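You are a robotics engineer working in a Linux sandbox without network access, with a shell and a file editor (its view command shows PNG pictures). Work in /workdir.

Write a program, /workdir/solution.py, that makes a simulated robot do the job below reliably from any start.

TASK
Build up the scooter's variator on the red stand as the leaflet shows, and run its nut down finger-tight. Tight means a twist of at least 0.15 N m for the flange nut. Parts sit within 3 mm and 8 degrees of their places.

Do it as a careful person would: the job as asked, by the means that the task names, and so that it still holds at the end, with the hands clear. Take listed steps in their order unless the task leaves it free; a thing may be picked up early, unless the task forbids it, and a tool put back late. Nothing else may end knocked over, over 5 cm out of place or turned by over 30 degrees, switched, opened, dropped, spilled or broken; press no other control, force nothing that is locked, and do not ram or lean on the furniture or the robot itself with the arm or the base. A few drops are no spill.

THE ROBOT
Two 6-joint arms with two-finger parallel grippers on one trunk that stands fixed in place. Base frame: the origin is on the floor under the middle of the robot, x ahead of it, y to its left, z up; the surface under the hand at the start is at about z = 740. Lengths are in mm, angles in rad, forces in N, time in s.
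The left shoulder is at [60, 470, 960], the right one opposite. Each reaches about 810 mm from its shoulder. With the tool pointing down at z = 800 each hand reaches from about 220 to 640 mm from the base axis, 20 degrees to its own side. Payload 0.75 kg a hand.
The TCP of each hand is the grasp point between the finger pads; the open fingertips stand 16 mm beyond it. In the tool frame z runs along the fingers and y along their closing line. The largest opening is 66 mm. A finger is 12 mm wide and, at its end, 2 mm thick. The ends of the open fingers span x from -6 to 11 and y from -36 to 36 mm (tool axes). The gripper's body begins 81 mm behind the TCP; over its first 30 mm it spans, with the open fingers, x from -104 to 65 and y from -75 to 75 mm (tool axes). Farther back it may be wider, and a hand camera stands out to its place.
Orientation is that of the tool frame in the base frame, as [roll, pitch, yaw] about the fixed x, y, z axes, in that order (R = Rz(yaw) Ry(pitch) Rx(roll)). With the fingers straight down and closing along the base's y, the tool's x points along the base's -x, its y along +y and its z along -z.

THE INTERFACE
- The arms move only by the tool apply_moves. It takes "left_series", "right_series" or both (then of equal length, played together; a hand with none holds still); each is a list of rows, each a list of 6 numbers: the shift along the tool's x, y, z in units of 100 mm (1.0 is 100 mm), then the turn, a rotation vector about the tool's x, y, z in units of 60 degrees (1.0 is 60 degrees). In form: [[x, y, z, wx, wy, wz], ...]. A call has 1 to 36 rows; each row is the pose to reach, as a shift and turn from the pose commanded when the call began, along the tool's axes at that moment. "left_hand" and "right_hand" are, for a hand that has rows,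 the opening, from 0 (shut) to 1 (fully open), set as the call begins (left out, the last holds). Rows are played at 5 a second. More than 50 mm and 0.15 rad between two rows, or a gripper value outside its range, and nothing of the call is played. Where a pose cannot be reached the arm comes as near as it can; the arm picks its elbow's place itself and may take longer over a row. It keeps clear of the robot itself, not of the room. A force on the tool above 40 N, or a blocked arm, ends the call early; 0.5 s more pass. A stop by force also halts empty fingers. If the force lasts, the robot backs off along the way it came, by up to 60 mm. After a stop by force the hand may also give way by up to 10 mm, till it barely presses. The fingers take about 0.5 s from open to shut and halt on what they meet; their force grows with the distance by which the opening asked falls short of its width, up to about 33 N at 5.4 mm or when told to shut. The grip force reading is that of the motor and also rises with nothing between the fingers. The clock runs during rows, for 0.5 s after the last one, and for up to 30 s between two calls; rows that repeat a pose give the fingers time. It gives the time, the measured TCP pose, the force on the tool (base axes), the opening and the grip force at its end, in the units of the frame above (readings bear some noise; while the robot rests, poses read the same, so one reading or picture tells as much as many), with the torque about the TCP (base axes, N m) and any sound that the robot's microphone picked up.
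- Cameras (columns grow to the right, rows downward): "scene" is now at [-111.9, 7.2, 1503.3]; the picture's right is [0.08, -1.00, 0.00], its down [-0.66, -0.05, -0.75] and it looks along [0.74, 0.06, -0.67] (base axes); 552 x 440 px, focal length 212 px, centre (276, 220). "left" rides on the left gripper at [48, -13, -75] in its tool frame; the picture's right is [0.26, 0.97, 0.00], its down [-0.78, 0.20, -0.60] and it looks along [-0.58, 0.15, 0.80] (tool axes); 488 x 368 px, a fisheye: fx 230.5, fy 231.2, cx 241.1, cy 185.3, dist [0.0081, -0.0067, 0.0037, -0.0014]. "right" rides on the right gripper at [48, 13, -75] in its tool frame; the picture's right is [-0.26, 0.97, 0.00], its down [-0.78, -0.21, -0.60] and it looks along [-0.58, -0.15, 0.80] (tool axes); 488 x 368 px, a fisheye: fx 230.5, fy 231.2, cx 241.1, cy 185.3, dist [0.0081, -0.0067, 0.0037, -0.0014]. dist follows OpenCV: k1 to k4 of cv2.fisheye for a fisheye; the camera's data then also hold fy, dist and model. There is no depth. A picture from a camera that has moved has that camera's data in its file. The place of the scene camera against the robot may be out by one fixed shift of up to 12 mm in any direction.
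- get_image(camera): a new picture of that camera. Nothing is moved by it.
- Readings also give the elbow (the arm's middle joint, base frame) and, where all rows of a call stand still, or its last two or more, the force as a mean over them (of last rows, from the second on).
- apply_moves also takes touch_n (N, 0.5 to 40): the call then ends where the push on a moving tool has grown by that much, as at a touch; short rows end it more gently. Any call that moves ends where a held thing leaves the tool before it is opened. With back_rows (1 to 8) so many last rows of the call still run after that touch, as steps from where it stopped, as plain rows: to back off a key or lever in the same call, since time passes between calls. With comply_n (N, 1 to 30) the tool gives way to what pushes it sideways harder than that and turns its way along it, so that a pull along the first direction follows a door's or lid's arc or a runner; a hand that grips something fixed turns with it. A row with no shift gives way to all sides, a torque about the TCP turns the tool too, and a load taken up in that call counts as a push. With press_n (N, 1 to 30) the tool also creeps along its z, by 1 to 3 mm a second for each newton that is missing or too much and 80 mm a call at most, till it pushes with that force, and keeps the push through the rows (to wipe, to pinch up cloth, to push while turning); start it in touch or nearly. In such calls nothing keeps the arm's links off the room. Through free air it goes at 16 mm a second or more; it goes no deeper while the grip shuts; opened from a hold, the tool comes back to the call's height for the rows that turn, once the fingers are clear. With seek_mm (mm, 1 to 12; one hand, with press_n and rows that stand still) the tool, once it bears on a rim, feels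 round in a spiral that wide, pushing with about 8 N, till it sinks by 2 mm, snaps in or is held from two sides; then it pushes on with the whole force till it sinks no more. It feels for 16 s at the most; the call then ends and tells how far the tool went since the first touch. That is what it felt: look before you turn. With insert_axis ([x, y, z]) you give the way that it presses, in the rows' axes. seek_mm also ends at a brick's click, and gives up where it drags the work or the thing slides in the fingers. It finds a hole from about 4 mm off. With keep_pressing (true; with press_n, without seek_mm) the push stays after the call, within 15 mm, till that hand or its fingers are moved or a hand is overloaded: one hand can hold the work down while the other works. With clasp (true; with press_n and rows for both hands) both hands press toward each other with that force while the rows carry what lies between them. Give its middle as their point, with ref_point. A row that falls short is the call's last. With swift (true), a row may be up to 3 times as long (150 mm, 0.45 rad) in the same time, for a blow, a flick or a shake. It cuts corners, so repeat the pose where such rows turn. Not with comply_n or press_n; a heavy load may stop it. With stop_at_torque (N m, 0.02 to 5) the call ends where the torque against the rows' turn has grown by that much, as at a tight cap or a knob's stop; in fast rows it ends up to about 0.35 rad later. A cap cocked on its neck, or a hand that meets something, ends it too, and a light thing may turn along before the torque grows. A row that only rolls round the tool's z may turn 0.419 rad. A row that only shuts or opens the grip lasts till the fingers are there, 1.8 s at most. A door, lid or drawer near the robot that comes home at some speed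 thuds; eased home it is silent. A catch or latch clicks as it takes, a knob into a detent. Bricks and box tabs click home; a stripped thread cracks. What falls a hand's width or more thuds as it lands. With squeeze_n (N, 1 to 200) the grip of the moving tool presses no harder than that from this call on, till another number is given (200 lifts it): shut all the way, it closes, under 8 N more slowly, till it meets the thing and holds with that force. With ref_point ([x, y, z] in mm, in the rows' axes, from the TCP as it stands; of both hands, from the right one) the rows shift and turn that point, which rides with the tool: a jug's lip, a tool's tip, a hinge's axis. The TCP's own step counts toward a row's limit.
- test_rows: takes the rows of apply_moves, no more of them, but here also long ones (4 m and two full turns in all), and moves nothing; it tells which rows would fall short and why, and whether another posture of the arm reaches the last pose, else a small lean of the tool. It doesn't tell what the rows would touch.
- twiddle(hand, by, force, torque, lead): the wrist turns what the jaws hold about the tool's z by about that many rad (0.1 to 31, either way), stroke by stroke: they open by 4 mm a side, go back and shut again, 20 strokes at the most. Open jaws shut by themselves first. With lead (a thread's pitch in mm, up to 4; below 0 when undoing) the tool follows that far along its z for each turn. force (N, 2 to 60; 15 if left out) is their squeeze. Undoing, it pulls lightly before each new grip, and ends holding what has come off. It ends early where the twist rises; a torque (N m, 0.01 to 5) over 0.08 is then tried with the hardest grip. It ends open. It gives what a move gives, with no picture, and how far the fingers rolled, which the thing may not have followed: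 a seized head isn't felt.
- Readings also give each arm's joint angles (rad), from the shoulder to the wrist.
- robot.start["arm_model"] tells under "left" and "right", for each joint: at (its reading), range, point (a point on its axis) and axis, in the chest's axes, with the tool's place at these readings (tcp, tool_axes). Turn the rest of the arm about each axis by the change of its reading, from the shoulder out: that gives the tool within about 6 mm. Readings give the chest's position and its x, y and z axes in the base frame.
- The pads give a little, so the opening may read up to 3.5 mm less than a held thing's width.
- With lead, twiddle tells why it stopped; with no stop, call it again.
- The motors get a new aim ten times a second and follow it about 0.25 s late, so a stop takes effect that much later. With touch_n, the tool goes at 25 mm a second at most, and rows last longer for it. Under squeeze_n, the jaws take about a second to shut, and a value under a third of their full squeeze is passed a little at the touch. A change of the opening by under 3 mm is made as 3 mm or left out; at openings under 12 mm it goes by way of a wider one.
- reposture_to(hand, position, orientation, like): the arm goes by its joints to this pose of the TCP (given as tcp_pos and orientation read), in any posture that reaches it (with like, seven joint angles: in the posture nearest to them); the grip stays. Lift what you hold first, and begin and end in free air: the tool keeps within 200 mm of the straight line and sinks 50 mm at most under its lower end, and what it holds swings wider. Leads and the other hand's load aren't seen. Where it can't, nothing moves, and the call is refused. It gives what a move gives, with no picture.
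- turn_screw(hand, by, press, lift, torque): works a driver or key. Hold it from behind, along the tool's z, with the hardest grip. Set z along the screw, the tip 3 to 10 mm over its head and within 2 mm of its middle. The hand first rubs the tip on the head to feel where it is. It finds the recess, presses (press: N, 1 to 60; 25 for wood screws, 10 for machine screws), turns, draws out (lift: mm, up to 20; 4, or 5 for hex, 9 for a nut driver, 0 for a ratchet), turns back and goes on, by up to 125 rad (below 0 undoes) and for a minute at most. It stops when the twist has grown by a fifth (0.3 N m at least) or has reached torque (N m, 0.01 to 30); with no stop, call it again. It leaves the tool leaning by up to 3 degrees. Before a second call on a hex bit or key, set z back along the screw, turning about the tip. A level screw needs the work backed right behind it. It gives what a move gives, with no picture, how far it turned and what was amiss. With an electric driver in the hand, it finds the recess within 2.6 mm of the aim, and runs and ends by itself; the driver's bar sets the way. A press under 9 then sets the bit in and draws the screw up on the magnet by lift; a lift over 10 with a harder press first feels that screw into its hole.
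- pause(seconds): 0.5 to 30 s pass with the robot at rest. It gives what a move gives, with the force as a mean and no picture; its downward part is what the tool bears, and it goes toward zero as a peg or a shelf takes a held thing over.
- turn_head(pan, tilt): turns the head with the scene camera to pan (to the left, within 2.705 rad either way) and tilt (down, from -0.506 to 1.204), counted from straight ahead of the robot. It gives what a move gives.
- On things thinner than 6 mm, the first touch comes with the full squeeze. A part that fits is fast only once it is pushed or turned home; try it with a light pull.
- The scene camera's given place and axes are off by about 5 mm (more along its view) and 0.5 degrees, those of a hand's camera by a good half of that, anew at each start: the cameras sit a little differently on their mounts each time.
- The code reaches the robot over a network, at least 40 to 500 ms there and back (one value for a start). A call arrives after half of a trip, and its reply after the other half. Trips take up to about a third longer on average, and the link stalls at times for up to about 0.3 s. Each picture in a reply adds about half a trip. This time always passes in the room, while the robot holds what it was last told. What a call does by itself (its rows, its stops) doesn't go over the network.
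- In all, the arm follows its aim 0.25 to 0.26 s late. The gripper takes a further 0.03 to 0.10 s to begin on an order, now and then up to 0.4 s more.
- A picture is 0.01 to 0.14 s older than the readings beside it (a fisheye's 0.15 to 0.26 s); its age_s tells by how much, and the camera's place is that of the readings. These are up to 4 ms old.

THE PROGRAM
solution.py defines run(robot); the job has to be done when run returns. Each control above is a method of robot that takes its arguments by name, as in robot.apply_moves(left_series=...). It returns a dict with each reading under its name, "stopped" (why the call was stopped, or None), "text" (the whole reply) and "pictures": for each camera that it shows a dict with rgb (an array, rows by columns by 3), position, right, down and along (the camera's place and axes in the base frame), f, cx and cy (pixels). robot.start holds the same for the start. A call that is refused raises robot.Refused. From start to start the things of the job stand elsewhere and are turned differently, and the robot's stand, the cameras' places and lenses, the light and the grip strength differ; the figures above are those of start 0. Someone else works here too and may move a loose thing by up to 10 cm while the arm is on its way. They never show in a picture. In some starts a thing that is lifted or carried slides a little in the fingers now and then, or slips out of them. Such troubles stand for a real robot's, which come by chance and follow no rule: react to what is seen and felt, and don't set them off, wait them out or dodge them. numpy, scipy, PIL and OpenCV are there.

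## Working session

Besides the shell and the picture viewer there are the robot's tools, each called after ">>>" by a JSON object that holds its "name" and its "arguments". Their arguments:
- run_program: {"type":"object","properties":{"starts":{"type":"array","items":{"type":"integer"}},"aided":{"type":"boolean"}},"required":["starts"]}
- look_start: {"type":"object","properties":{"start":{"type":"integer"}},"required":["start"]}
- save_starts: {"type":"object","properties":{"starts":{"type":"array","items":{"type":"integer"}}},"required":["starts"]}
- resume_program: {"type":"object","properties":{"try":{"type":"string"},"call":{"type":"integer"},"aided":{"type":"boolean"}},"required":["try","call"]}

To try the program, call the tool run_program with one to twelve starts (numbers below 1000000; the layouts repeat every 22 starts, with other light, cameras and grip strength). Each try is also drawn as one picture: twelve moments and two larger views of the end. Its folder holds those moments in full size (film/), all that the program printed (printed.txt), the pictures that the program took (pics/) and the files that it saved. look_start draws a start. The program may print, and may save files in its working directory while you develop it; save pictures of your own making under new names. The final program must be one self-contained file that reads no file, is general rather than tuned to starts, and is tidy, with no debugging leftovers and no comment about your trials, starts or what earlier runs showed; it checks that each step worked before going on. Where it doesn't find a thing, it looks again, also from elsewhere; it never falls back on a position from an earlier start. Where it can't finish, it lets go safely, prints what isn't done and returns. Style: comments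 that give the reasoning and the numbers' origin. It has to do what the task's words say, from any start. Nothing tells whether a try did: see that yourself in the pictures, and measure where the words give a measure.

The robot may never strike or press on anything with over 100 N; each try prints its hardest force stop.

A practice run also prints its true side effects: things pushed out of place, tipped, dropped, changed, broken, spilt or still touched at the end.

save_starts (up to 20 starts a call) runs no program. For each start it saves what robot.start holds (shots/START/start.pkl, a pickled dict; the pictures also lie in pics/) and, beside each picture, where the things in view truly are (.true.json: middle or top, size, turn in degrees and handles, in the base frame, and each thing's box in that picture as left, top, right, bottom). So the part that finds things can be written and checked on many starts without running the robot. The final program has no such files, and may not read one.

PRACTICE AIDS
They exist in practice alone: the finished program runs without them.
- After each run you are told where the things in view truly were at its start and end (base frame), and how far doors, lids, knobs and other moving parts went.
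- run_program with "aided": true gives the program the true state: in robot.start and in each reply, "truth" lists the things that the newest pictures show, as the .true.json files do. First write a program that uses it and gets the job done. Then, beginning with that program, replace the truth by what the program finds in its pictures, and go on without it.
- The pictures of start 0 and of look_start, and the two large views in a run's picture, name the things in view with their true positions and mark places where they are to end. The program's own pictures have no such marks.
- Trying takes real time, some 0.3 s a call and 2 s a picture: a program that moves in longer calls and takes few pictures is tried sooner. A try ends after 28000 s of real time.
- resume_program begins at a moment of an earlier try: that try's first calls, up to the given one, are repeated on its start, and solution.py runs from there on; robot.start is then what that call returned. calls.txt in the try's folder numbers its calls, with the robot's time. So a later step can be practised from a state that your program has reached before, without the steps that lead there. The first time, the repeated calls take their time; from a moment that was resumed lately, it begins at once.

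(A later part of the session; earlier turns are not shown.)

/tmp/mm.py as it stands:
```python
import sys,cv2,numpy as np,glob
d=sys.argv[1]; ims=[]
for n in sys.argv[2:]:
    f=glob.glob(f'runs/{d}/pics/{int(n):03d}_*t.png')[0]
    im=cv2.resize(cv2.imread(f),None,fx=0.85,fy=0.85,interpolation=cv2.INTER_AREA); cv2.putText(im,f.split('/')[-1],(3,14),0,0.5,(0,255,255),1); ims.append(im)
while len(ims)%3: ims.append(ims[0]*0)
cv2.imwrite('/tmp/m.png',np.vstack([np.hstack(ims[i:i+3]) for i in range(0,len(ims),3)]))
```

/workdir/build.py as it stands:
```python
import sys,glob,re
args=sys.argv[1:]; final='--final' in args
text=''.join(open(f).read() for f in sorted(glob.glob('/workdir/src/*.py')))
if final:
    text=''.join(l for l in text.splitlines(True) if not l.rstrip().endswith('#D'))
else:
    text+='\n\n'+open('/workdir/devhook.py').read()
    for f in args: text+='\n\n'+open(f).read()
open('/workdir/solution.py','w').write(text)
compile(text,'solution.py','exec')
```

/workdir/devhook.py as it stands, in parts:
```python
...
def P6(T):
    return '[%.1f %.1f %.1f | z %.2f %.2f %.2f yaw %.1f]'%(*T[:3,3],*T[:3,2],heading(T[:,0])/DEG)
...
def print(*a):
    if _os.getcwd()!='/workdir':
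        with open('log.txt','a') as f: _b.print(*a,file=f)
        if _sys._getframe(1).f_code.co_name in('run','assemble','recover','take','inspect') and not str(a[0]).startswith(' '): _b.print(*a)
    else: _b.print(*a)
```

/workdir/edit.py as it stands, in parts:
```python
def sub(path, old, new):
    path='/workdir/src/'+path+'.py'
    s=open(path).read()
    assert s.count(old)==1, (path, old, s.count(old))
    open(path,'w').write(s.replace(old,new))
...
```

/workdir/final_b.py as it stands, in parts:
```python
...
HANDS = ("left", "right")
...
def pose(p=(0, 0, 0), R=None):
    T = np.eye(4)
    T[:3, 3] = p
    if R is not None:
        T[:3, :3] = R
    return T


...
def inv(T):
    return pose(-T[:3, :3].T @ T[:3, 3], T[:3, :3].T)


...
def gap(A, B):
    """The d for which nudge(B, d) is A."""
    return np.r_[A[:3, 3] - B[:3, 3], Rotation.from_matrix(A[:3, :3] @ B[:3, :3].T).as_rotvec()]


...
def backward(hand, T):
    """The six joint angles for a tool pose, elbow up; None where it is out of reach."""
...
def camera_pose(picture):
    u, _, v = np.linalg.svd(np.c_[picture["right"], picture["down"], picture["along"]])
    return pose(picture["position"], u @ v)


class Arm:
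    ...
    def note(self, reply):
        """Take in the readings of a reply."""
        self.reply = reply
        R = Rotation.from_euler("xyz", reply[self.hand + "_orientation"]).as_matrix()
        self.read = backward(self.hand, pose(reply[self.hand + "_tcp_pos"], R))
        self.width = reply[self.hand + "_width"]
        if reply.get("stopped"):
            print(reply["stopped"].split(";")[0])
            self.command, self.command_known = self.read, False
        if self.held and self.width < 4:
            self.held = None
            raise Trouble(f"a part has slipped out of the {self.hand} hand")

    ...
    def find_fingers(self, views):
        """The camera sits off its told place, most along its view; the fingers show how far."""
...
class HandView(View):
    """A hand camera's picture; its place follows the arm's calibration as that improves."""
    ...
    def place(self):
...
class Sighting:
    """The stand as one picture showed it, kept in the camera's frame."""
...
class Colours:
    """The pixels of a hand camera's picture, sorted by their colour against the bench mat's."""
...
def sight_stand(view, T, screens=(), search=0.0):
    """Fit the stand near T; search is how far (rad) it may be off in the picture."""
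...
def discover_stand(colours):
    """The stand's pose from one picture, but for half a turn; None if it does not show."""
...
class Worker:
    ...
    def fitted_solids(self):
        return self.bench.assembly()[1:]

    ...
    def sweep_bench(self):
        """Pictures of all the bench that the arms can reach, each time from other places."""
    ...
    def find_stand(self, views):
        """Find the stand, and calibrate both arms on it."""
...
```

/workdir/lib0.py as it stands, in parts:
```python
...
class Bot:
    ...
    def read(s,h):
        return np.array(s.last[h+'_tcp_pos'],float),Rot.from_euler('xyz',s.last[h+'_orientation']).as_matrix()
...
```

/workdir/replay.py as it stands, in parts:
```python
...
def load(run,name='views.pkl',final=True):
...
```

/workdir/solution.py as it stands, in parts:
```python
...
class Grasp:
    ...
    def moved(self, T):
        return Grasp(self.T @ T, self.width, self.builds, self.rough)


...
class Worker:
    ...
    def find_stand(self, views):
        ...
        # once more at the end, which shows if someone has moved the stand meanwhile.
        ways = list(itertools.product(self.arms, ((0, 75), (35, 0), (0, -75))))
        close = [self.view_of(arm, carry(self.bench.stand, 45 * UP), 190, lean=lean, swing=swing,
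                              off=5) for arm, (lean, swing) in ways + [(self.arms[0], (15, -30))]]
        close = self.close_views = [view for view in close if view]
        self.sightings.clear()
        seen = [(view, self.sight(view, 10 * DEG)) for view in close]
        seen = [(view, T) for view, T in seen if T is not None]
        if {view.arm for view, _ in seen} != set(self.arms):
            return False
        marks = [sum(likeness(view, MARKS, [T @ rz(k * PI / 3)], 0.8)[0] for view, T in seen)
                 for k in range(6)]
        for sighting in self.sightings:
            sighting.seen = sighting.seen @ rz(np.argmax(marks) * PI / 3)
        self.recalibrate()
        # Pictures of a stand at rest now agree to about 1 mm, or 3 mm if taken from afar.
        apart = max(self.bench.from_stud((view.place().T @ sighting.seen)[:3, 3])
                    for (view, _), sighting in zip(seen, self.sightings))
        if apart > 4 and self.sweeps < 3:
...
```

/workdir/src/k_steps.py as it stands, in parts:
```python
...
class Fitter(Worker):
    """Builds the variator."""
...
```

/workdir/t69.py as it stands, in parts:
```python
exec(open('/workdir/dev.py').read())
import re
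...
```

```bash
cd /workdir && sed -n 140,323p src/e_arm.py; cat src/c_models.py | sed -n 1,90p; cat devhook.py
```

```text
        if not path:
            return False
        self.anchor()
        if step > 20:  # a long way; what was learnt here holds less at its end
            self.extra_lag /= 2
        commands, here, way = [self.command], self.read, np.full(6, -1)
        for q in np.array(path) - self.offset:
            moving = np.abs(q - here) > 1.2e-3  # less is lost in the readings' noise
            way = np.where(moving, q < here, way)
            here = np.where(moving, q, here)
            last = commands[-1]
            aim = np.where(moving, q - self.lag(q)[way, range(6)], last)
            # Rows may be 50 mm and 0.15 rad long.
            for n in itertools.count(1):
                stops = [last + (aim - last) * i / n for i in range(n + 1)]
                poses = [forward(self.hand, stop) for stop in stops]
                gaps = [gap(b, a) for a, b in zip(poses, poses[1:])]
                if all(norm(d[:3]) < step and norm(d[3:]) < 0.14 for d in gaps):
                    break
            commands += stops[1:]
        rows = self.braked(commands) if step > 20 else commands[1:]
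        done = self.send(rows + commands[-1:], **options)
        _LAGS.append(dict(hand=self.hand, way=way.copy(), read=self.read, command=self.command, commands=np.array(commands), step=step, free=free, done=done, lag=self.lag(self.read), held=bool(self.held), goal=path[-1] - self.offset))  #D
        if done and free:
            surprise = self.read - self.command - self.lag(self.read)
            surprise *= way == np.array([[0], [1]])
            most = 0.012  # rad, about as much as the friction itself; more is a touch
            self.extra_lag = np.clip(self.extra_lag + 0.4 * surprise.clip(-most, most), -most, most)
        return done

    def braked(self, commands):
        """The same way in rows that shorten toward its end.

        A sudden halt would carry the joints through their friction, up to 17 mm too low.
        """
        rows, left = [], 0.0
        for b, a in zip(commands[::-1], commands[-2::-1]):
            d = gap(forward(self.hand, b), forward(self.hand, a))
            length, done = max(norm(d[:3]), 100 * norm(d[3:])), 0.0
            while done < length:
                rows.append(b + (a - b) * done / length)
                done += 2 + 0.5 * (left + done)
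            left += length
        return rows[::-1]

    def line(self, T, start=None, spacing=8.0):
        """Joint positions along the straight line to T, cut short where the reach ends."""
        start = self.tool if start is None else start
        d = gap(T, start)
        n = int(max(norm(d[:3]) / spacing, norm(d[3:]) / 0.1)) + 1
        path = [self.joints(nudge(start, d * (i + 1) / n), -0.07) for i in range(n)]
        return list(itertools.takewhile(lambda q: q is not None, path))

    def glide(self, T, spacing=8.0, **options):
        """Move straight and slowly; short rows keep the joints calm where they turn back."""
        return self.follow(self.line(T, spacing=spacing), step=10.0, **options)

    def withdraw(self, T):
        """Draw back to T; a part that is left behind may stop the move, so it is taken up again."""
        return any(self.glide(T, free=False) for _ in range(3))

    def settle(self, T, mm=1.2, tries=3):
        """Aim again till the readings agree: each aim scatters by about a millimetre."""
        for _ in range(tries):
            d = gap(T, self.tool)
            if norm(d[:2]) < mm and abs(d[2]) < 1.5 * mm and norm(d[3:]) < 0.6 * mm * DEG:
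                break
            if not self.glide(T):
                return False
        return True

    def grip(self, opening):
        for _ in range(2):  # a stop by force halts the fingers half way
            self.anchor()
            if self.send([self.command] * 2, opening=opening):
                return

    def press(self, newtons, rows, **options):
        """Bear straight down with a set force; the robot itself moves the command for that."""
        before = self.tool  #D
        done = self.send([self.command] * rows, press_n=newtons,
                         insert_axis=(-self.tool[2, :3]).tolist(), **options)
        self.command_known = False
        print("   press", newtons, D6(gap(self.tool, before)), self.reply[self.hand + "_wrist_force"])  #D
        return done

    def roll(self, angle, step, **options):
        """Turn the wrist alone, as far as its range goes. False after a stop."""
        angle = np.clip(self.read[5] + angle, LOWEST[5] + 0.05, HIGHEST[5] - 0.05) - self.read[5]
        turns = np.linspace(0, angle, int(abs(angle) / step) + 2)[1:]
        done = self.send([self.command + a * np.eye(6)[5] for a in turns], **options)
        self.command_known &= "press_n" not in options
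        return done

    def look(self):
        picture = self.robot.get_image(camera=self.hand)["pictures"][self.hand]
        read = backward(self.hand, camera_pose(picture) @ inv(self.told_mount))
        return HandView(picture, self, read)

    def find_fingers(self, views):
        """The camera sits off its told place, most along its view; the fingers show how far."""
        axes = self.told_mount
        starts = [pose(axes[:3, :3] @ d) for d in
                  itertools.product((-5, 0, 5), (-5, 0, 5), range(-18, 19, 3))]
        fits = []
        for view in views:
            plain, shape = View(view.picture, axes), finger_shape(view.width)
            fits.append(max((fit_edges([plain], shape, T, spread((4, 4, 8), 0.25, axes),
                                       (12, 8, 6, 4, 3, 2), np.eye(4)) for T in starts),
                            key=lambda fit: fit.agree))
        good = max(fit.agree for fit in fits) - 0.05
        d = np.median([gap(fit.T, np.eye(4)) for fit in fits if fit.agree > good], 0)
        self.mount = inv(nudge(np.eye(4), d)) @ self.told_mount
        print(self.hand, "fingers", d * [1, 1, 1, 57, 57, 57], [round(float(f.agree), 2) for f in fits])  #D


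class HandView(View):
    """A hand camera's picture; its place follows the arm's calibration as that improves."""

    def __init__(self, picture, arm, read):
        super().__init__(picture, None)
        self.picture, self.arm, self.read = picture, arm, read
        self.width, self.held = arm.width, arm.held
        self.fingers = finger_shape(arm.width)
        self.place()
        dev_view(self)  #D

    def place(self):
        self.tool = self.arm.at(self.read + self.arm.offset)
        self.T = self.tool @ self.arm.mount
        self.screens = [(self.fingers, self.tool)]
        if self.held:
            self.screens.append((self.held[0], self.tool @ self.held[1]))
        return self


class Sighting:
    """The stand as one picture showed it, kept in the camera's frame."""

    def __init__(self, view, fit, stay):
        self.arm, self.read, self.stay = view.arm, view.read, stay
        self.seen = inv(view.T) @ fit.T
        axes = np.kron(np.eye(2), view.T[:3, :3])
        # Beyond the fit's own scatter: the joints' play, and 0.5 % of the range from blur.
        ray = self.seen[:3, 3]
        scatter = axes.T @ np.linalg.inv(fit.information + spread(50, 20)) @ axes
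        scatter += np.linalg.inv(spread(0.4, 0.15))
        scatter[:3, :3] += 0.005 ** 2 * np.outer(ray, ray)
        self.whiten = np.linalg.inv(np.linalg.cholesky(scatter))


def calibrate(arms, sightings):
    """Find the arms' errors under which all pictures show one level stand on the bench.

    Returns the stand's pose during its last stay (it gets a new pose each time it is moved).
    """
    stays = sorted({s.stay for s in sightings})

    def camera(s, x):
        errors = x[:16].reshape(2, 8)[arms.index(s.arm)]
        return forward(s.arm.hand, s.read + errors[:6]) @ shift(*errors[6:]) @ s.arm.mount

    def stand(x, stay):
        px, py, yaw = x[16:].reshape(-1, 3)[stays.index(stay)]
        return shift(px, py, TABLE) @ rz(yaw)

    # The readings' 2 to 6 degrees of error lie mostly in the two rolls of the wrist.
    sigma = np.tile([*np.radians([0.5, 0.4, 0.4, 1.8, 0.8, 3.0]), 1.2, 1.2], 2)

    def misfit(x):
        return np.concatenate([x[:16] / sigma] + [
            s.whiten @ gap(inv(camera(s, x)) @ stand(x, s.stay), s.seen) for s in sightings])

    x = np.concatenate([np.r_[arm.offset, arm.flange] for arm in arms])
    for stay in stays:
        s = [s for s in sightings if s.stay == stay][-1]
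        T = camera(s, x) @ s.seen
        x = np.r_[x, T[:2, 3], heading(T[:, 0])]
    x = least_squares(misfit, x, method="lm", max_nfev=6 * len(x)).x
    x = least_squares(misfit, x, loss="soft_l1", x_scale="jac", max_nfev=15).x  # less for outliers
    for arm, errors in zip(arms, x[:16].reshape(2, 8)):
        arm.offset, arm.flange = errors[:6], errors[6:]
    print("calibrated", x[:16] / np.tile([DEG] * 6 + [1, 1], 2), "rms", np.sqrt(np.mean(misfit(x) ** 2)).round(2), len(sightings))  #D
    return stand(x, stays[-1])


# All sizes below were measured from the hand cameras' pictures of the things themselves.

STUD_TOP, WALLS, PLATE_TOP = 83.0, 38.1, 55.5  # heights of the stud, the channels, the seated plate
RIM = 62.0  # the pulley's radius
TIPS = np.array([(-1.2, 0, 15.7), (8.5, 0, 15.7)])  # the ends of a fingertip (tool frame)
CHANNELS = [rz((30 + 60 * k) * DEG) for k in range(6)]
RIBS = [rz(120 * k * DEG) for k in range(3)]


def add_pulley(s):
    """The parts of the stand that are round: rim, floor, hub and stud."""
    s.tube(58.5, 61.6, 24.2, 56.2, outline=(28, 54))
    s.tube(12.5, 61.6, 24.2, 31)
    s.tube(12.5, 17, 20, 40)
    s.tube(0, 6, 12, STUD_TOP, outline=(42, 80))
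    for r, z in (61.6, 56.2), (58.5, 56.2), (61.6, 24.2), (12.5, 40), (17, 40), (5.5, STUD_TOP):
        s.circle(r, z)
    return s


def add_marks(s):
    """The three ribs and the square foot: all else looks the same every 60 degrees."""
    for T in RIBS:
        s.box((48.6, 59), (-2.1, 2.1), (25, 57), T)
        for y in -2.1, 2.1:
            s.line((48.6, y, 32), (48.6, y, 57), (57, y, 57), T=T)
    s.box((-65, 65), (-65, 65), (2.6, 11.3))
    for k in range(4):
        s.line((65, -65, 11.3), (65, 65, 11.3), (65, 65, 2.6), (65, -65, 2.6), T=rz(k * PI / 2))
    return s


def stand_shape():
    """Origin on the bench under the stud, x through a rib and square to the red foot."""
    s = add_marks(add_pulley(Shape(3.0)))
    for T in CHANNELS:
        s.block([(x, y, z) for y in (-8.4, 8.4)
                 for x, z in ((39.6, 31), (57.1, 49.4), (57.1, 47.4))], T)
        s.box((19, 22.1), (-9, 9), (25, 38.1), T)
        for x, z in (19, 38.1), (22.1, 38.1), (39.6, 31), (57.1, 49.4):
            s.line((x, -8.2, z), (x, 8.2, z), T=T)
        for d in -1, 1:
            s.box((22, 57), (d * 9.65, d * 11.3), (25, 38.1), T)
            s.line((48.3, d * 8.4, 40.2), (57.1, d * 8.4, 49.4), T=T)
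            for y in 9.65, 11.3:
                s.line((24, d * y, 38.1), (52, d * y, 38.1), T=T)
    return s


def boss_shape():
    s = Shape(2.0)
    s.tube(6.2, 11, -19.4, 19.4, outline=(-17, 17))
    for z in -19.3, 19.3:
        s.circle(11, z)
        s.circle(6.2, z)
    return s


def roller_shape():
    """Axis along z; its rims are chamfered."""
    s = Shape(1.5)
    s.tube(0, 10, -6.5, 6.5, outline=(-5.5, 5.5))
    s.tube(0, 9, -7.5, 7.5)
    for d in -1, 1:
        s.circle(8.9, d * 7.45)
        s.circle(3.2, d * 7.5)
        s.circle(10, d * 6.5, far_only=True)
    return s


def disc_shape(radius, spacing):
    """What is round about the plate: its hub, and a disc under that."""
    s = Shape(spacing)
    s.tube(7.2, 15, -6.5, 6.5, outline=(-1, 5))
    s.tube(7.2, radius, -6.5, -3.5)
    for r in 7.3, 15:
        s.circle(r, 6.5)
    return s


def plate_shape():
    """Hub up, x through a notch; the six pads on it only serve as edges to see it by."""
    s = disc_shape(43.1, 2.5)
    a = np.linspace(7.8 * DEG, 112.2 * DEG, 41)
    arc = np.c_[56 * np.cos(a), 56 * np.sin(a), np.full(len(a), -3.5)]
    for T in RIBS:
        s.line(*arc, T=T)
        s.line((55.5, -7.6, -3.5), (43.1, -7.6, -3.5), (43.1, 7.6, -3.5), (55.5, 7.6, -3.5), T=T)
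import pickle as _pk, os as _os
np.set_printoptions(suppress=True, linewidth=200, precision=1)
_VIEWS=[]; _LAGS=[]; _LAST={}
def dev_view(v):
    v.index=len(_VIEWS); v.truth=_LAST.get('truth'); v.call=_LAST.get('n'); v.marks=[]
    r=copy.copy(v); r.rgb=r.grains=r.screens=r.fingers=None; r.picture=dict(v.picture,rgb=np.asarray(v.picture['rgb'],np.uint8)); _VIEWS.append(r)
def dev_dump(job=None,name='views.pkl'):
    out=[]
    for v in _VIEWS:
        held=None
        if v.held: held=([k for k,s in SHAPES.items() if s is v.held[0]][0],v.held[1])
        out.append(dict(pic=v.picture,hand=v.arm.hand,read=v.read,width=v.width,held=held,T=v.T,tool=v.tool,marks=getattr(v,'marks',[]),offset=v.arm.offset,flange=v.arm.flange,mount=v.arm.mount,told=v.arm.told_mount,truth=v.truth,call=v.call))
    _pk.dump(out,open(name,'wb')); _pk.dump(_LAGS,open('lags.pkl','wb'))
def dev_mark(v,kind,T,label=''):
    v.marks.append((kind,inv(v.T)@T,label))
def P6(T):
    return '[%.1f %.1f %.1f | z %.2f %.2f %.2f yaw %.1f]'%(*T[:3,3],*T[:3,2],heading(T[:,0])/DEG)
def D6(d):
    return '(%.1f %.1f %.1f | %.1f %.1f %.1f)'%(*d[:3],*(d[3:]/DEG))
class Counter:
    def __init__(s,r,n=0): s.__dict__.update(r=r,n=n)
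    def __getattr__(s,k):
        a=getattr(s.r,k)
        if k in('start','Refused') or not callable(a): return a
        def f(*x,**y):
            s.__dict__['n']+=1
            r=a(*x,**y); _LAST.update(truth=r.get('truth'),n=s.n)
            return r
        return f
def _shape_state(s): return s.__dict__
def dev_save(w,name,**extra):
    st=dict(n=w.robot.n,goal=w.goal,home=w.home,stay=w.stay,sweeps=w.sweeps,extra=extra,
      arms=[{k:v for k,v in a.__dict__.items() if k not in('robot','reply','held')} for a in w.arms],
      bench={k:v for k,v in w.bench.__dict__.items() if k not in('parts','fixtures')},
      parts=[dict(p.__dict__) for p in w.bench.parts],fixtures=[(s.__dict__,T) for s,T in w.bench.fixtures],
      sightings=[dict(s.__dict__,arm=s.arm.hand) for s in w.sightings])
    _pk.dump(st,open(name+'.ck','wb')); print('CHECKPOINT',name,'call',w.robot.n,'cpu %.0f'%__import__('time').process_time())
def _make(cls,d):
    o=cls.__new__(cls); o.__dict__.update(d); return o
def dev_load(cls,robot,path):
    st=_pk.load(open(path,'rb')); w=cls.__new__(cls); w.robot=robot=Counter(robot,st['n']); w.stay=st['stay']; w.sweeps=st.get('sweeps',1); w.carried=None
    w.arms=[_make(Arm,dict(d,robot=robot,held=None)) for d in st['arms']]
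    for a in w.arms:
        if a.hand+'_tcp_pos' in robot.start: a.note(robot.start)
    w.bench=_make(Bench,st['bench']); w.bench.parts=[_make(Part,d) for d in st['parts']]; w.bench.fixtures=[(_make(Shape,d),T) for d,T in st['fixtures']]
    w.sightings=[_make(Sighting,dict(d,arm=w.arms[HANDS.index(d['arm'])])) for d in st['sightings']]
    w.planner=Planner(w.bench,w.arms); w.goal=st.get("goal"); w.home=st.get("home"); w.extra=st['extra']
    return w
PATIENCE=2300
import builtins as _b, sys as _sys
def print(*a):
    if _os.getcwd()!='/workdir':
        with open('log.txt','a') as f: _b.print(*a,file=f)
        if _sys._getframe(1).f_code.co_name in('run','assemble','recover','take','inspect') and not str(a[0]).startswith(' '): _b.print(*a)
    else: _b.print(*a)
```

```bash
cd /workdir && cat > rp.py <<'E'
exec(open('/workdir/dev.py').read())
from PIL import Image
class R:
    class Refused(Exception): pass
def pic(run,n):
    f=glob.glob(f'/workdir/runs/{run}/pics/{n:03d}_*t.json') if n else None
    c=json.load(open(f[0])); c['rgb']=np.array(Image.open(f[0][:-4]+'png').convert('RGB')); return c,f[0].split('_')[-1][:-5]
def setup(run):
    r=R(); r.start={'pictures':{}}
    # the mounts as told: the camera's place in the tool frame, from start 0
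    for h in HANDS:
        c=json.load(open(f'/workdir/runs/{run}/pics/000_{h}.json')); r.start['pictures'][h]=c
        c0=json.load(open(f'/workdir/start0/pics/000_{h}.json'))
        T0=pose(*{'left':([331.7,124.1,1043.3],Rotation.from_euler('xyz',[3.131,-0.008,-3.141]).as_matrix()),'right':([334.2,-117.2,989.0],Rotation.from_euler('xyz',[-3.131,-0.007,3.141]).as_matrix())}[h])
        T=camera_pose(c)@inv(inv(T0)@camera_pose(c0))
        r.start[h+'_tcp_pos']=T[:3,3]; r.start[h+'_orientation']=Rotation.from_matrix(T[:3,:3]).as_euler('xyz'); r.start[h+'_width']=66
    w=Fitter(r)
    def view(n,width=66,held=None):
        c,h=pic(run,n); a=w.arms[HANDS.index(h)]; a.width=width; a.held=held
        v=HandView(c,a,backward(h,camera_pose(c)@inv(a.told_mount))); v.index=n; return v
    nums=sorted(int(f.split('/')[-1].split('_')[0]) for f in glob.glob(f'/workdir/runs/{run}/pics/*t.json') if '/000_' not in f)
    return w,view,nums
E
cat > t70.py <<'E'
exec(open('/workdir/rp.py').read())
w,view,nums=setup('057_start337')
it=iter(nums)
w.view_of=lambda *a,**k: view(next(it)); w.park=lambda a:None
views=w.sweep_bench(); print([v.index for v in views])
for arm in w.arms: arm.find_fingers([v for v in views if v.arm is arm])
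print(w.find_stand([v.place() for v in views]), P6(w.bench.stand))
for n in 103,118,184,210,213,232,243,249,251:
    v=view(n); f=discover_stand(Colours(v))
    if f: print(n,v.arm.hand,'%.2f'%f.agree,P6(f.T))
E
time python3 t70.py
```

```text
[4, 6, 9, 11, 14, 19, 23, 25, 28, 30, 33, 35]
left fingers [ 1.84 -0.09 -0.54  0.11  0.17  0.14] [0.98, 1.0, 0.99, 1.0, 0.98, 1.0]
right fingers [-2.24 -3.5   8.51 -0.03  0.32  0.15] [1.0, 1.0, 1.0, 0.99, 0.98, 0.98]
discover [(np.float32(0.36), '[466.3 -97.7 761.2 | z 0.03 0.08 1.00 yaw 172.5]'), (np.float32(0.78), '[467.8 -90.8 742.6 | z 0.06 0.06 1.00 yaw 174.3]'), (np.float32(0.54), '[477.5 -82.6 741.6 | z 0.00 -0.01 1.00 yaw 171.1]'), (np.float32(0.13), '[475.4 -67.9 738.1 | z 0.08 -0.04 1.00 yaw 171.6]'), (np.float32(0.86), '[470.5 -83.8 738.5 | z 0.01 -0.01 1.00 yaw 171.1]'), (np.float32(0.71), '[470.9 -86.3 737.6 | z 0.00 -0.00 1.00 yaw 170.9]')]
  stand in 40 left 0.80 687 (-11.0 -2.0 -8.2 | -2.5 3.9 1.6)
  stand in 42 left 0.45 496 (-64.8 -8.2 8.6 | -6.6 13.1 -7.0)
  stand in 45 left 0.16 829 (13.6 -6.7 -3.7 | -2.2 -2.7 7.9)
  stand in 50 right 0.26 716 (-20.8 -15.7 -17.8 | -7.5 7.0 5.3)
  stand in 52 right 0.39 441 (-56.8 6.6 -6.8 | 2.0 11.2 4.3)
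  stand in 55 right 0.54 500 (-68.4 -2.0 0.3 | -1.2 15.6 -1.7)
  stand in 59 left 0.13 770 (20.6 2.7 10.1 | -4.0 -3.4 3.9)
False [470.5 -83.8 740.0 | z 0.00 0.00 1.00 yaw 171.1]
232 right 0.78 [363.5 24.6 737.8 | z 0.01 -0.00 1.00 yaw 178.9]
243 left 0.83 [357.1 11.6 750.2 | z 0.04 0.07 1.00 yaw -178.8]
249 right 0.87 [364.7 24.7 738.4 | z 0.01 -0.00 1.00 yaw 178.9]
251 right 0.88 [362.5 24.9 739.2 | z 0.00 0.00 1.00 yaw 179.0]
real	0m21.569s
user	0m22.818s
sys	0m0.422s
```

```bash
cd /workdir && python3 /tmp/mm.py 057_start337 40 42 45 50 52 55 59 62 64 70 72 82
```

```text
(no output)
```

View /tmp/m.png

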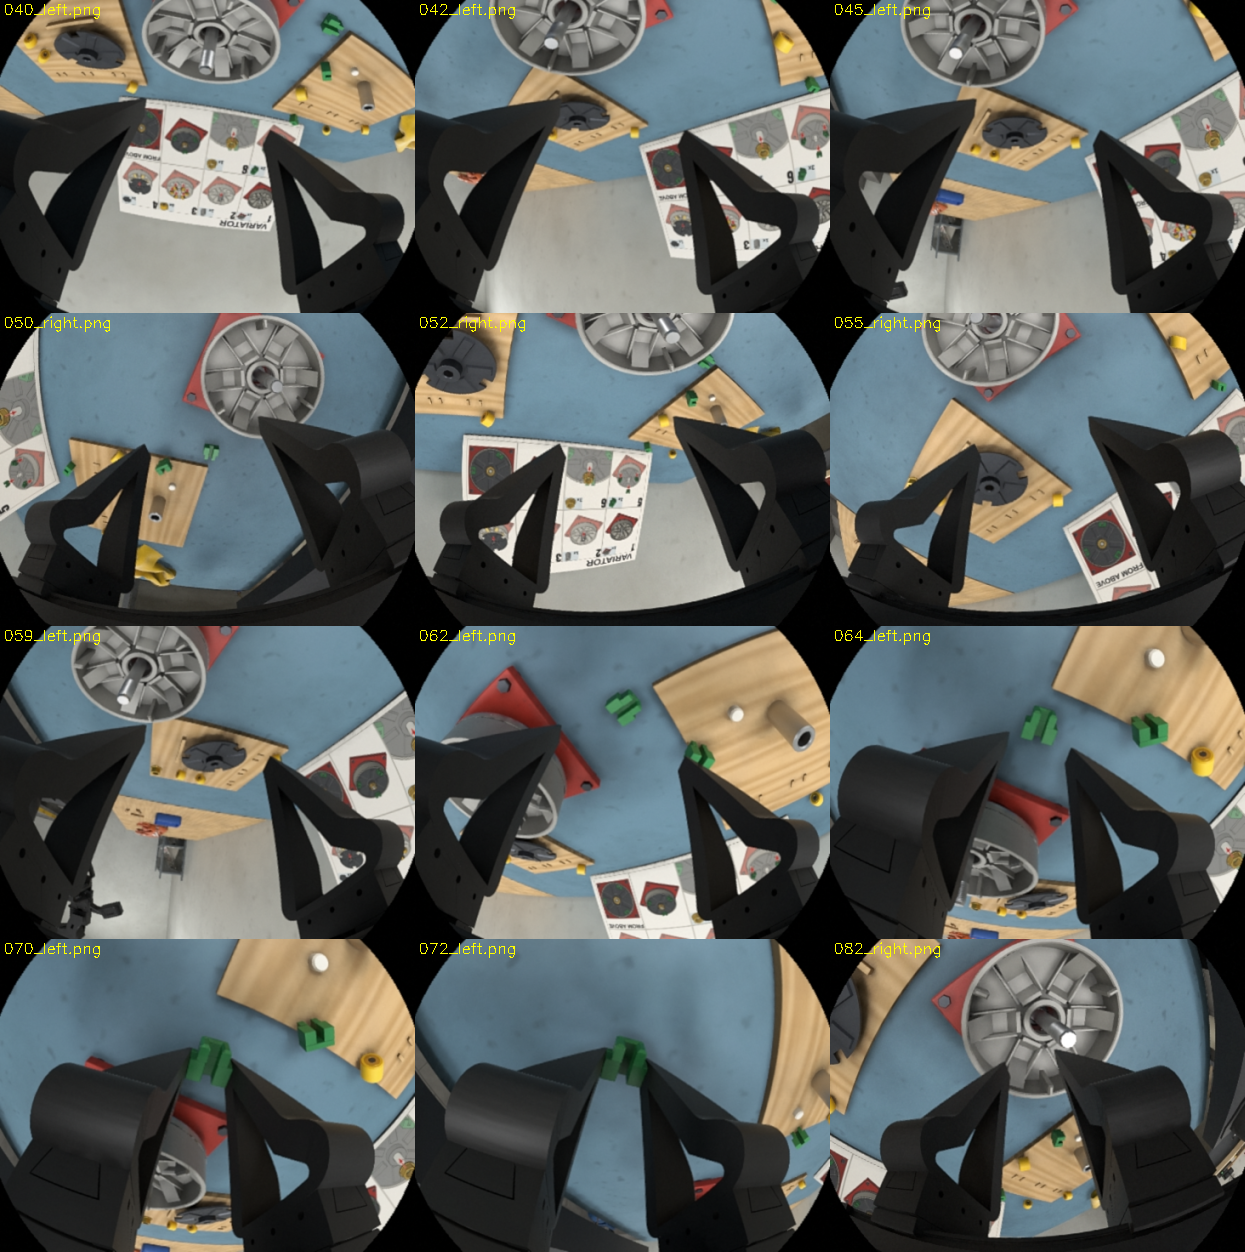

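```bash
cd /workdir && cat > t71.py <<'E'
exec(open('/workdir/rp.py').read())
w,view,nums=setup('057_start337')
views=[view(n) for n in nums[:12]]
for arm in w.arms: arm.find_fingers([v for v in views if v.arm is arm])
for n in nums[:19]+[62,82,84,87,103,105,118]:
    v=view(n); f=discover_stand(Colours(v))
    if f: print(n,v.arm.hand,'%.2f'%f.agree,f.count,P6(f.T))
E
time python3 t71.py; grep -n get_image runs/057_start337/calls.txt | sed -n 10,22p
```

```text
left fingers [ 1.84 -0.09 -0.54  0.11  0.17  0.14] [0.98, 1.0, 0.99, 1.0, 0.98, 1.0]
right fingers [-2.24 -3.5   8.51 -0.03  0.32  0.15] [1.0, 1.0, 1.0, 0.99, 0.98, 0.98]
11 left 0.87 286 [466.3 -97.7 761.2 | z 0.03 0.08 1.00 yaw 172.5]
19 left 0.78 892 [467.8 -90.8 742.6 | z 0.06 0.06 1.00 yaw 174.3]
25 right 0.83 462 [477.5 -82.6 741.6 | z 0.00 -0.01 1.00 yaw 171.1]
28 right 0.89 98 [475.4 -67.9 738.1 | z 0.08 -0.04 1.00 yaw 171.6]
33 right 0.86 895 [470.5 -83.8 738.5 | z 0.01 -0.01 1.00 yaw 171.1]
35 right 0.85 585 [470.9 -86.3 737.6 | z 0.00 -0.00 1.00 yaw 170.9]
40 left 0.79 686 [459.6 -85.8 731.7 | z 0.07 0.04 1.00 yaw 172.6]
42 left 0.84 488 [407.9 -92.5 748.8 | z 0.05 0.06 1.00 yaw 173.2]
45 left 0.85 603 [405.9 -95.0 750.7 | z 0.05 0.07 1.00 yaw 172.6]
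50 right 0.88 787 [407.7 -84.9 738.0 | z 0.02 -0.01 1.00 yaw 170.6]
55 right 0.90 483 [411.8 -85.2 738.5 | z 0.02 -0.00 1.00 yaw 170.5]
59 left 0.84 690 [409.2 -96.1 754.7 | z 0.04 0.07 1.00 yaw 172.9]
62 left 0.86 310 [412.6 -90.9 753.0 | z 0.04 0.07 1.00 yaw 173.6]
82 right 0.85 774 [410.7 -84.4 740.0 | z 0.01 -0.00 1.00 yaw 170.6]
87 right 0.86 788 [411.0 -85.0 738.8 | z 0.01 -0.00 1.00 yaw 170.3]
105 right 0.84 794 [354.1 -49.3 738.8 | z 0.01 0.00 1.00 yaw 176.0]
24:24 43.6 s get_image
26:26 46.8 s get_image
28:28 50.0 s get_image
31:31 76.2 s get_image
33:33 79.8 s get_image
35:35 82.5 s get_image
38:38 93.3 s get_image
40:40 97.3 s get_image
42:42 101.3 s get_image
45:45 111.5 s get_image
47:47 144.7 s get_image
49:49 149.3 s get_image
54:54 156.4 s get_image
real	0m20.033s
user	0m21.909s
sys	0m0.476s
```

```bash
cd /workdir && cat > t72.py <<'E'
exec(open('/workdir/rp.py').read())
w,view,nums=setup('057_start337')
it=iter(nums)
w.view_of=lambda *a,**k: view(next(it)); w.park=lambda a:None
def sight(view, search=0.0, self=w):
    fit = sight_stand(view, self.bench.stand, self.fitted_solids(), search)
    print("  stand in", view.index, view.arm.hand, "%.3f" % fit.agree, fit.count, D6(gap(fit.T, self.bench.stand)))
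    if fit.agree < (0.53 if search>0.1 else 0.55) or fit.count < 120: return None
    self.sightings.append(Sighting(view, fit, self.stay)); return fit.T
w.sight=sight
views=w.sweep_bench()
for arm in w.arms: arm.find_fingers([v for v in views if v.arm is arm])
print(w.find_stand([v.place() for v in views]), P6(w.bench.stand))
E
time python3 t72.py; grep -h -E "apart|calibrated" runs/0[45]*/log.txt | head -0; for f in runs/0[45]*/log.txt; do awk '/^discover/{n=0;g=0;l=0;s=""} /stand in/{ if(!done){n++; s=s" "$5; if($5>=0.55&&$6>=120)g++}} /^marks/{if(!done)printf "%s %d/%d %s ", FILENAME,g,n,s} /^calibrated/{if(!done){match($0,/rms [0-9.]+/); printf " %s", substr($0,RSTART,RLENGTH)}} /apart/{if(!done)print " apart",$2; done=1}' $f; done | sed 's/runs.//;s/.log.txt//' | tail -75
```

```text
left fingers [ 1.84 -0.09 -0.54  0.11  0.17  0.14] [0.98, 1.0, 0.99, 1.0, 0.98, 1.0]
right fingers [-2.24 -3.5   8.51 -0.03  0.32  0.15] [1.0, 1.0, 1.0, 0.99, 0.98, 0.98]
discover [(np.float32(0.36), '[466.3 -97.7 761.2 | z 0.03 0.08 1.00 yaw 172.5]'), (np.float32(0.78), '[467.8 -90.8 742.6 | z 0.06 0.06 1.00 yaw 174.3]'), (np.float32(0.54), '[477.5 -82.6 741.6 | z 0.00 -0.01 1.00 yaw 171.1]'), (np.float32(0.13), '[475.4 -67.9 738.1 | z 0.08 -0.04 1.00 yaw 171.6]'), (np.float32(0.86), '[470.5 -83.8 738.5 | z 0.01 -0.01 1.00 yaw 171.1]'), (np.float32(0.71), '[470.9 -86.3 737.6 | z 0.00 -0.00 1.00 yaw 170.9]')]
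  stand in 40 left 0.797 687 (-11.0 -2.0 -8.2 | -2.5 3.9 1.6)
  stand in 42 left 0.451 496 (-64.8 -8.2 8.6 | -6.6 13.1 -7.0)
  stand in 45 left 0.157 829 (13.6 -6.7 -3.7 | -2.2 -2.7 7.9)
  stand in 50 right 0.258 716 (-20.8 -15.7 -17.8 | -7.5 7.0 5.3)
  stand in 52 right 0.394 441 (-56.8 6.6 -6.8 | 2.0 11.2 4.3)
  stand in 55 right 0.542 500 (-68.4 -2.0 0.3 | -1.2 15.6 -1.7)
  stand in 59 left 0.129 770 (20.6 2.7 10.1 | -4.0 -3.4 3.9)
marks [ 0.59 -0.35  0.45 -0.15  0.15 -0.27]
calibrated [  0.63   0.26   0.07   4.33  -0.15   0.89  -0.09  -0.07   1.2   -0.99  -0.34  -8.84 -11.34  -0.08   0.28  -0.04] rms 2.97 2
  apart 0.2
  stand in 40 left 0.797 687 (-0.2 0.0 0.3 | -0.0 0.0 -0.0)
  stand in 42 left 0.142 825 (9.3 4.5 -1.6 | -0.3 -0.4 1.9)
  stand in 45 left 0.173 835 (-11.3 -7.0 2.9 | -2.5 3.2 -3.5)
  stand in 50 right 0.608 781 (1.3 14.9 4.5 | 5.8 -7.1 1.4)
  stand in 52 right 0.290 274 (-5.3 12.9 -0.2 | 2.4 2.1 1.2)
  stand in 55 right 0.737 494 (6.9 -0.4 -3.2 | -0.2 -9.6 0.8)
  stand in 59 left 0.178 805 (-6.7 -5.4 -0.2 | -0.5 0.3 1.9)
  stand in 11 left 0.873 286 (-3.0 3.3 -1.5 | -0.6 -0.7 0.1)
  stand in 30 right 0.000 0 (-7.9 -18.9 1.2 | -3.8 1.6 -0.1)
  stand in 33 right 0.147 885 (-15.5 4.0 3.9 | 0.5 3.6 -1.5)
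calibrated [-0.    0.17  0.23  4.49  0.81 -0.73 -0.12  1.13  0.   -0.   -0.   -0.    0.    0.    0.    0.  ] rms 0.77 2
True [479.8 -70.6 740.0 | z 0.00 0.00 1.00 yaw 173.4]
040_start235 6/6  0.77 0.78 0.75 0.80 0.79 0.79  rms 0.87 rms 0.85 rms 0.84runs/040_start236/log.txt 6/6  0.72 0.73 0.76 0.87 0.85 0.86  rms 0.94 rms 1.01 rms 0.98 rms 0.96runs/040_start237/log.txt 6/6  0.80 0.75 0.74 0.79 0.78 0.80  rms 0.79 rms 0.68 rms 0.68runs/040_start238/log.txt 6/6  0.81 0.80 0.81 0.79 0.80 0.77  rms 0.98 rms 0.98 rms 0.96 rms 0.91runs/040_start239/log.txt 6/6  0.67 0.75 0.75 0.85 0.75 0.83  rms 0.98 rms 1.09 rms 1.02 rms 0.99runs/040_start240/log.txt 6/6  0.75 0.79 0.79 0.76 0.75 0.71  rms 0.84 rms 0.86 rms 0.86 rms 0.84runs/040_start241/log.txt 6/6  0.86 0.84 0.85 0.83 0.83 0.83  rms 0.62 rms 0.65 rms 0.63 rms 0.96 rms 0.97 rms 0.95 rms 1.24 rms 1.24 rms 1.22 rms 0.89 rms 0.88 rms 0.89 rms 0.89 rms 0.87 rms 0.92 rms 0.92 rms 0.93 rms 0.89 rms 0.9 rms 0.9runs/046_start244/log.txt 6/6  0.84 0.86 0.84 0.86 0.84 0.90  rms 0.68 rms 0.77 rms 0.73 rms 0.74 rms 0.76 rms 0.76runs/046_start246/log.txt 6/6  0.74 0.78 0.79 0.73 0.73 0.72  rms 0.46 rms 0.74 rms 0.74 rms 0.75 rms 0.84 rms 0.82runs/046_start251/log.txt 6/6  0.85 0.80 0.83 0.81 0.80 0.80  rms 0.6 rms 0.7 rms 0.68 rms 0.71 rms 0.77 rms 0.79runs/046_start255/log.txt 6/6  0.83 0.86 0.83 0.81 0.81 0.76  rms 0.86 rms 0.82 rms 0.77 rms 0.74 rms 0.88 rms 0.86runs/046_start259/log.txt 6/6  0.84 0.82 0.84 0.79 0.77 0.75  rms 0.73 rms 0.71 rms 0.69 rms 0.75 rms 0.79 rms 0.8 rms 0.78runs/046_start261/log.txt 6/6  0.81 0.87 0.88 0.88 0.78 0.82  rms 0.85 rms 0.87 rms 0.82 rms 0.8 rms 0.83 rms 0.82runs/046_start262/log.txt 6/6  0.66 0.73 0.73 0.72 0.70 0.66  rms 0.84 rms 0.89 rms 0.91 rms 0.89 rms 0.75 rms 0.73 rms 0.71 rms 0.78 rms 0.76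 rms 0.75 rms 0.74 rms 0.75 rms 0.79 rms 0.78runs/049_start264/log.txt 7/7  0.82 0.78 0.81 0.85 0.82 0.79 0.80  rms 0.49 apart 0.3
049_start265 7/7  0.86 0.79 0.82 0.81 0.82 0.77 0.81  rms 0.72 apart 1.0
049_start267 7/7  0.81 0.79 0.81 0.77 0.79 0.77 0.80  rms 0.61 apart 0.3
049_start269 7/7  0.86 0.85 0.88 0.80 0.81 0.78 0.87  rms 0.79 apart 0.3
049_start270 7/7  0.89 0.84 0.86 0.88 0.87 0.84 0.85  rms 0.68 apart 0.4
049_start271 7/7  0.83 0.87 0.87 0.88 0.83 0.85 0.88  rms 0.83 apart 0.5
049_start272 7/7  0.82 0.85 0.85 0.83 0.81 0.81 0.87  rms 0.5 apart 0.7
049_start274 7/7  0.82 0.78 0.78 0.83 0.84 0.79 0.77  rms 0.6 apart 0.5
050_start275 7/7  0.75 0.76 0.76 0.80 0.80 0.77 0.76  rms 0.52 apart 0.4
050_start276 7/7  0.78 0.82 0.80 0.73 0.71 0.72 0.80  rms 0.8 apart 1.0
050_start278 7/7  0.78 0.83 0.83 0.79 0.76 0.78 0.85  rms 0.79 apart 0.4
050_start279 7/7  0.72 0.72 0.73 0.76 0.74 0.73 0.74  rms 0.84 apart 0.7
050_start280 7/7  0.86 0.86 0.86 0.83 0.82 0.84 0.88  rms 0.92 apart 0.5
050_start282 7/7  0.73 0.76 0.75 0.69 0.68 0.63 0.76  rms 1.1 apart 1.4
050_start285 7/7  0.86 0.84 0.84 0.87 0.85 0.84 0.86  rms 0.66 apart 0.4
 rms 0.87 rms 0.96 rms 0.82 rms 0.88 rms 0.9 rms 0.88055_start311 7/7  0.81 0.80 0.80 0.77 0.77 0.76 0.82  rms 0.85 apart 0.4
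055_start318 7/7  0.80 0.82 0.81 0.80 0.80 0.80 0.81  rms 0.63 apart 0.3
real	0m19.681s
user	0m20.523s
sys	0m0.260s
```

```bash
cd /workdir && cp solution.py final_c.py && cat edit.py && python3 - <<'E'
exec(open('/workdir/edit.py').read())
sub('j_job','''        if {view.arm for view, _ in seen} != set(self.arms):
            return False
''','''        # A few sightings can be fitted by wrong offsets, and a view that misses the stand hints
        # that it has been moved. So none may miss at first, and one more with each new survey.
        if len(close) - len(seen) >= self.sweeps \\
                or any(sum(view.arm is arm for view, _ in seen) < 2 for arm in self.arms):
            return False
''')
E
python3 t72.py | tail -3; python3 proof.py 057_start347 057_start343 057_start335 057_start355 057_start349 057_start350 057_start336 057_start338 057_start340 057_start332 057_start334
```

```text
def sub(path, old, new):
    path='/workdir/src/'+path+'.py'
    s=open(path).read()
    assert s.count(old)==1, (path, old, s.count(old))
    open(path,'w').write(s.replace(old,new))
def between(path, start, end, new):
    path='/workdir/src/'+path+'.py'
    s=open(path).read()
    assert s.count(start)==1, (path, start, s.count(start))
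    i=s.index(start); j=s.index(end,i+1) if end else len(s)
    open(path,'w').write(s[:i]+new+s[j:])
  stand in 55 right 0.542 500 (-68.4 -2.0 0.3 | -1.2 15.6 -1.7)
  stand in 59 left 0.129 770 (20.6 2.7 10.1 | -4.0 -3.4 3.9)
False [470.5 -83.8 740.0 | z 0.00 0.00 1.00 yaw 171.1]
```

View /tmp/m.png

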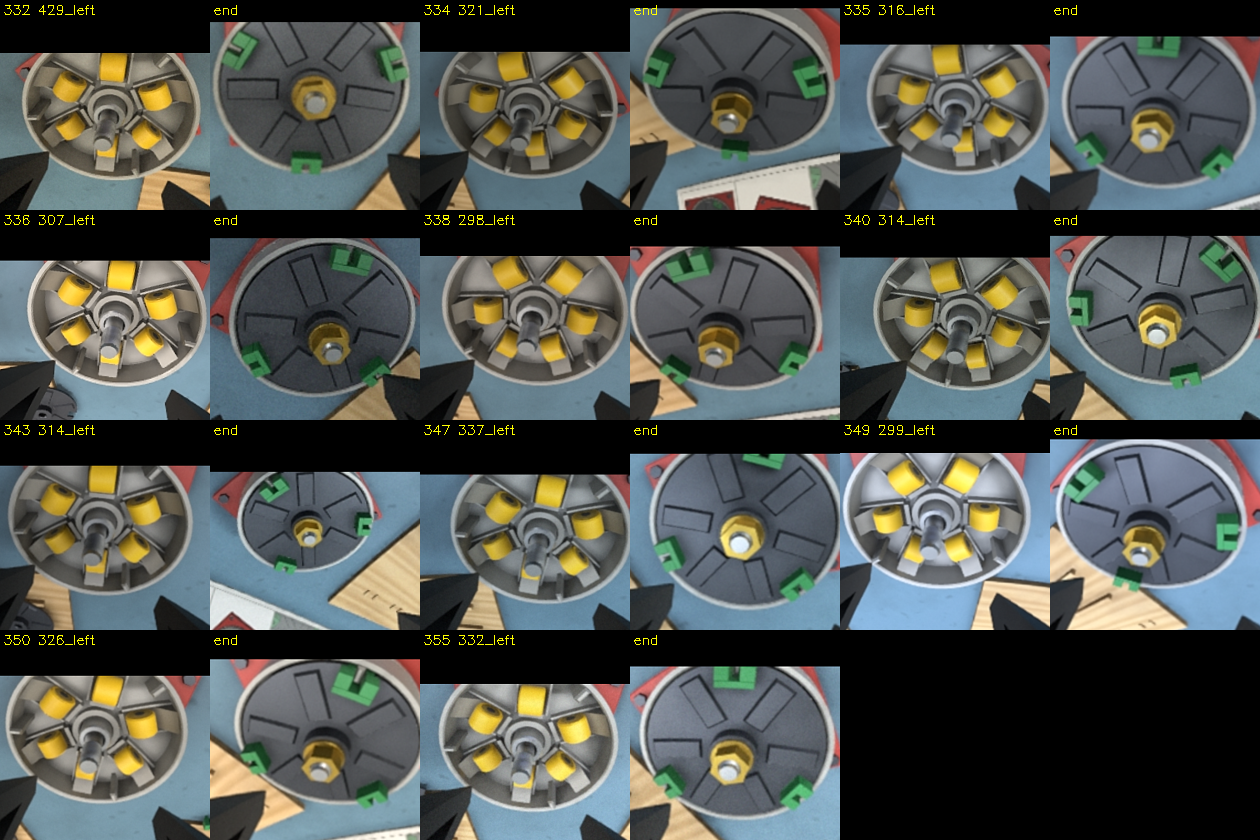

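```bash
cd /workdir && python3 build.py --final && python3 unused.py; diff final_c.py solution.py; awk 'length>100' solution.py | head; python3 -c "import solution; print('ok')"
```

```text
no doc ['run', '__init__', '__init__', '__init__', 'fit_slide', 'fit_nut']
2647 lines
[]
1867c1867,1870
<         if {view.arm for view, _ in seen} != set(self.arms):
---
>         # A few sightings can be fitted by wrong offsets, and a view that misses the stand hints
>         # that it has been moved. So none may miss at first, and one more with each new survey.
>         if len(close) - len(seen) >= self.sweeps \
>                 or any(sum(view.arm is arm for view, _ in seen) < 2 for arm in self.arms):
ok
```

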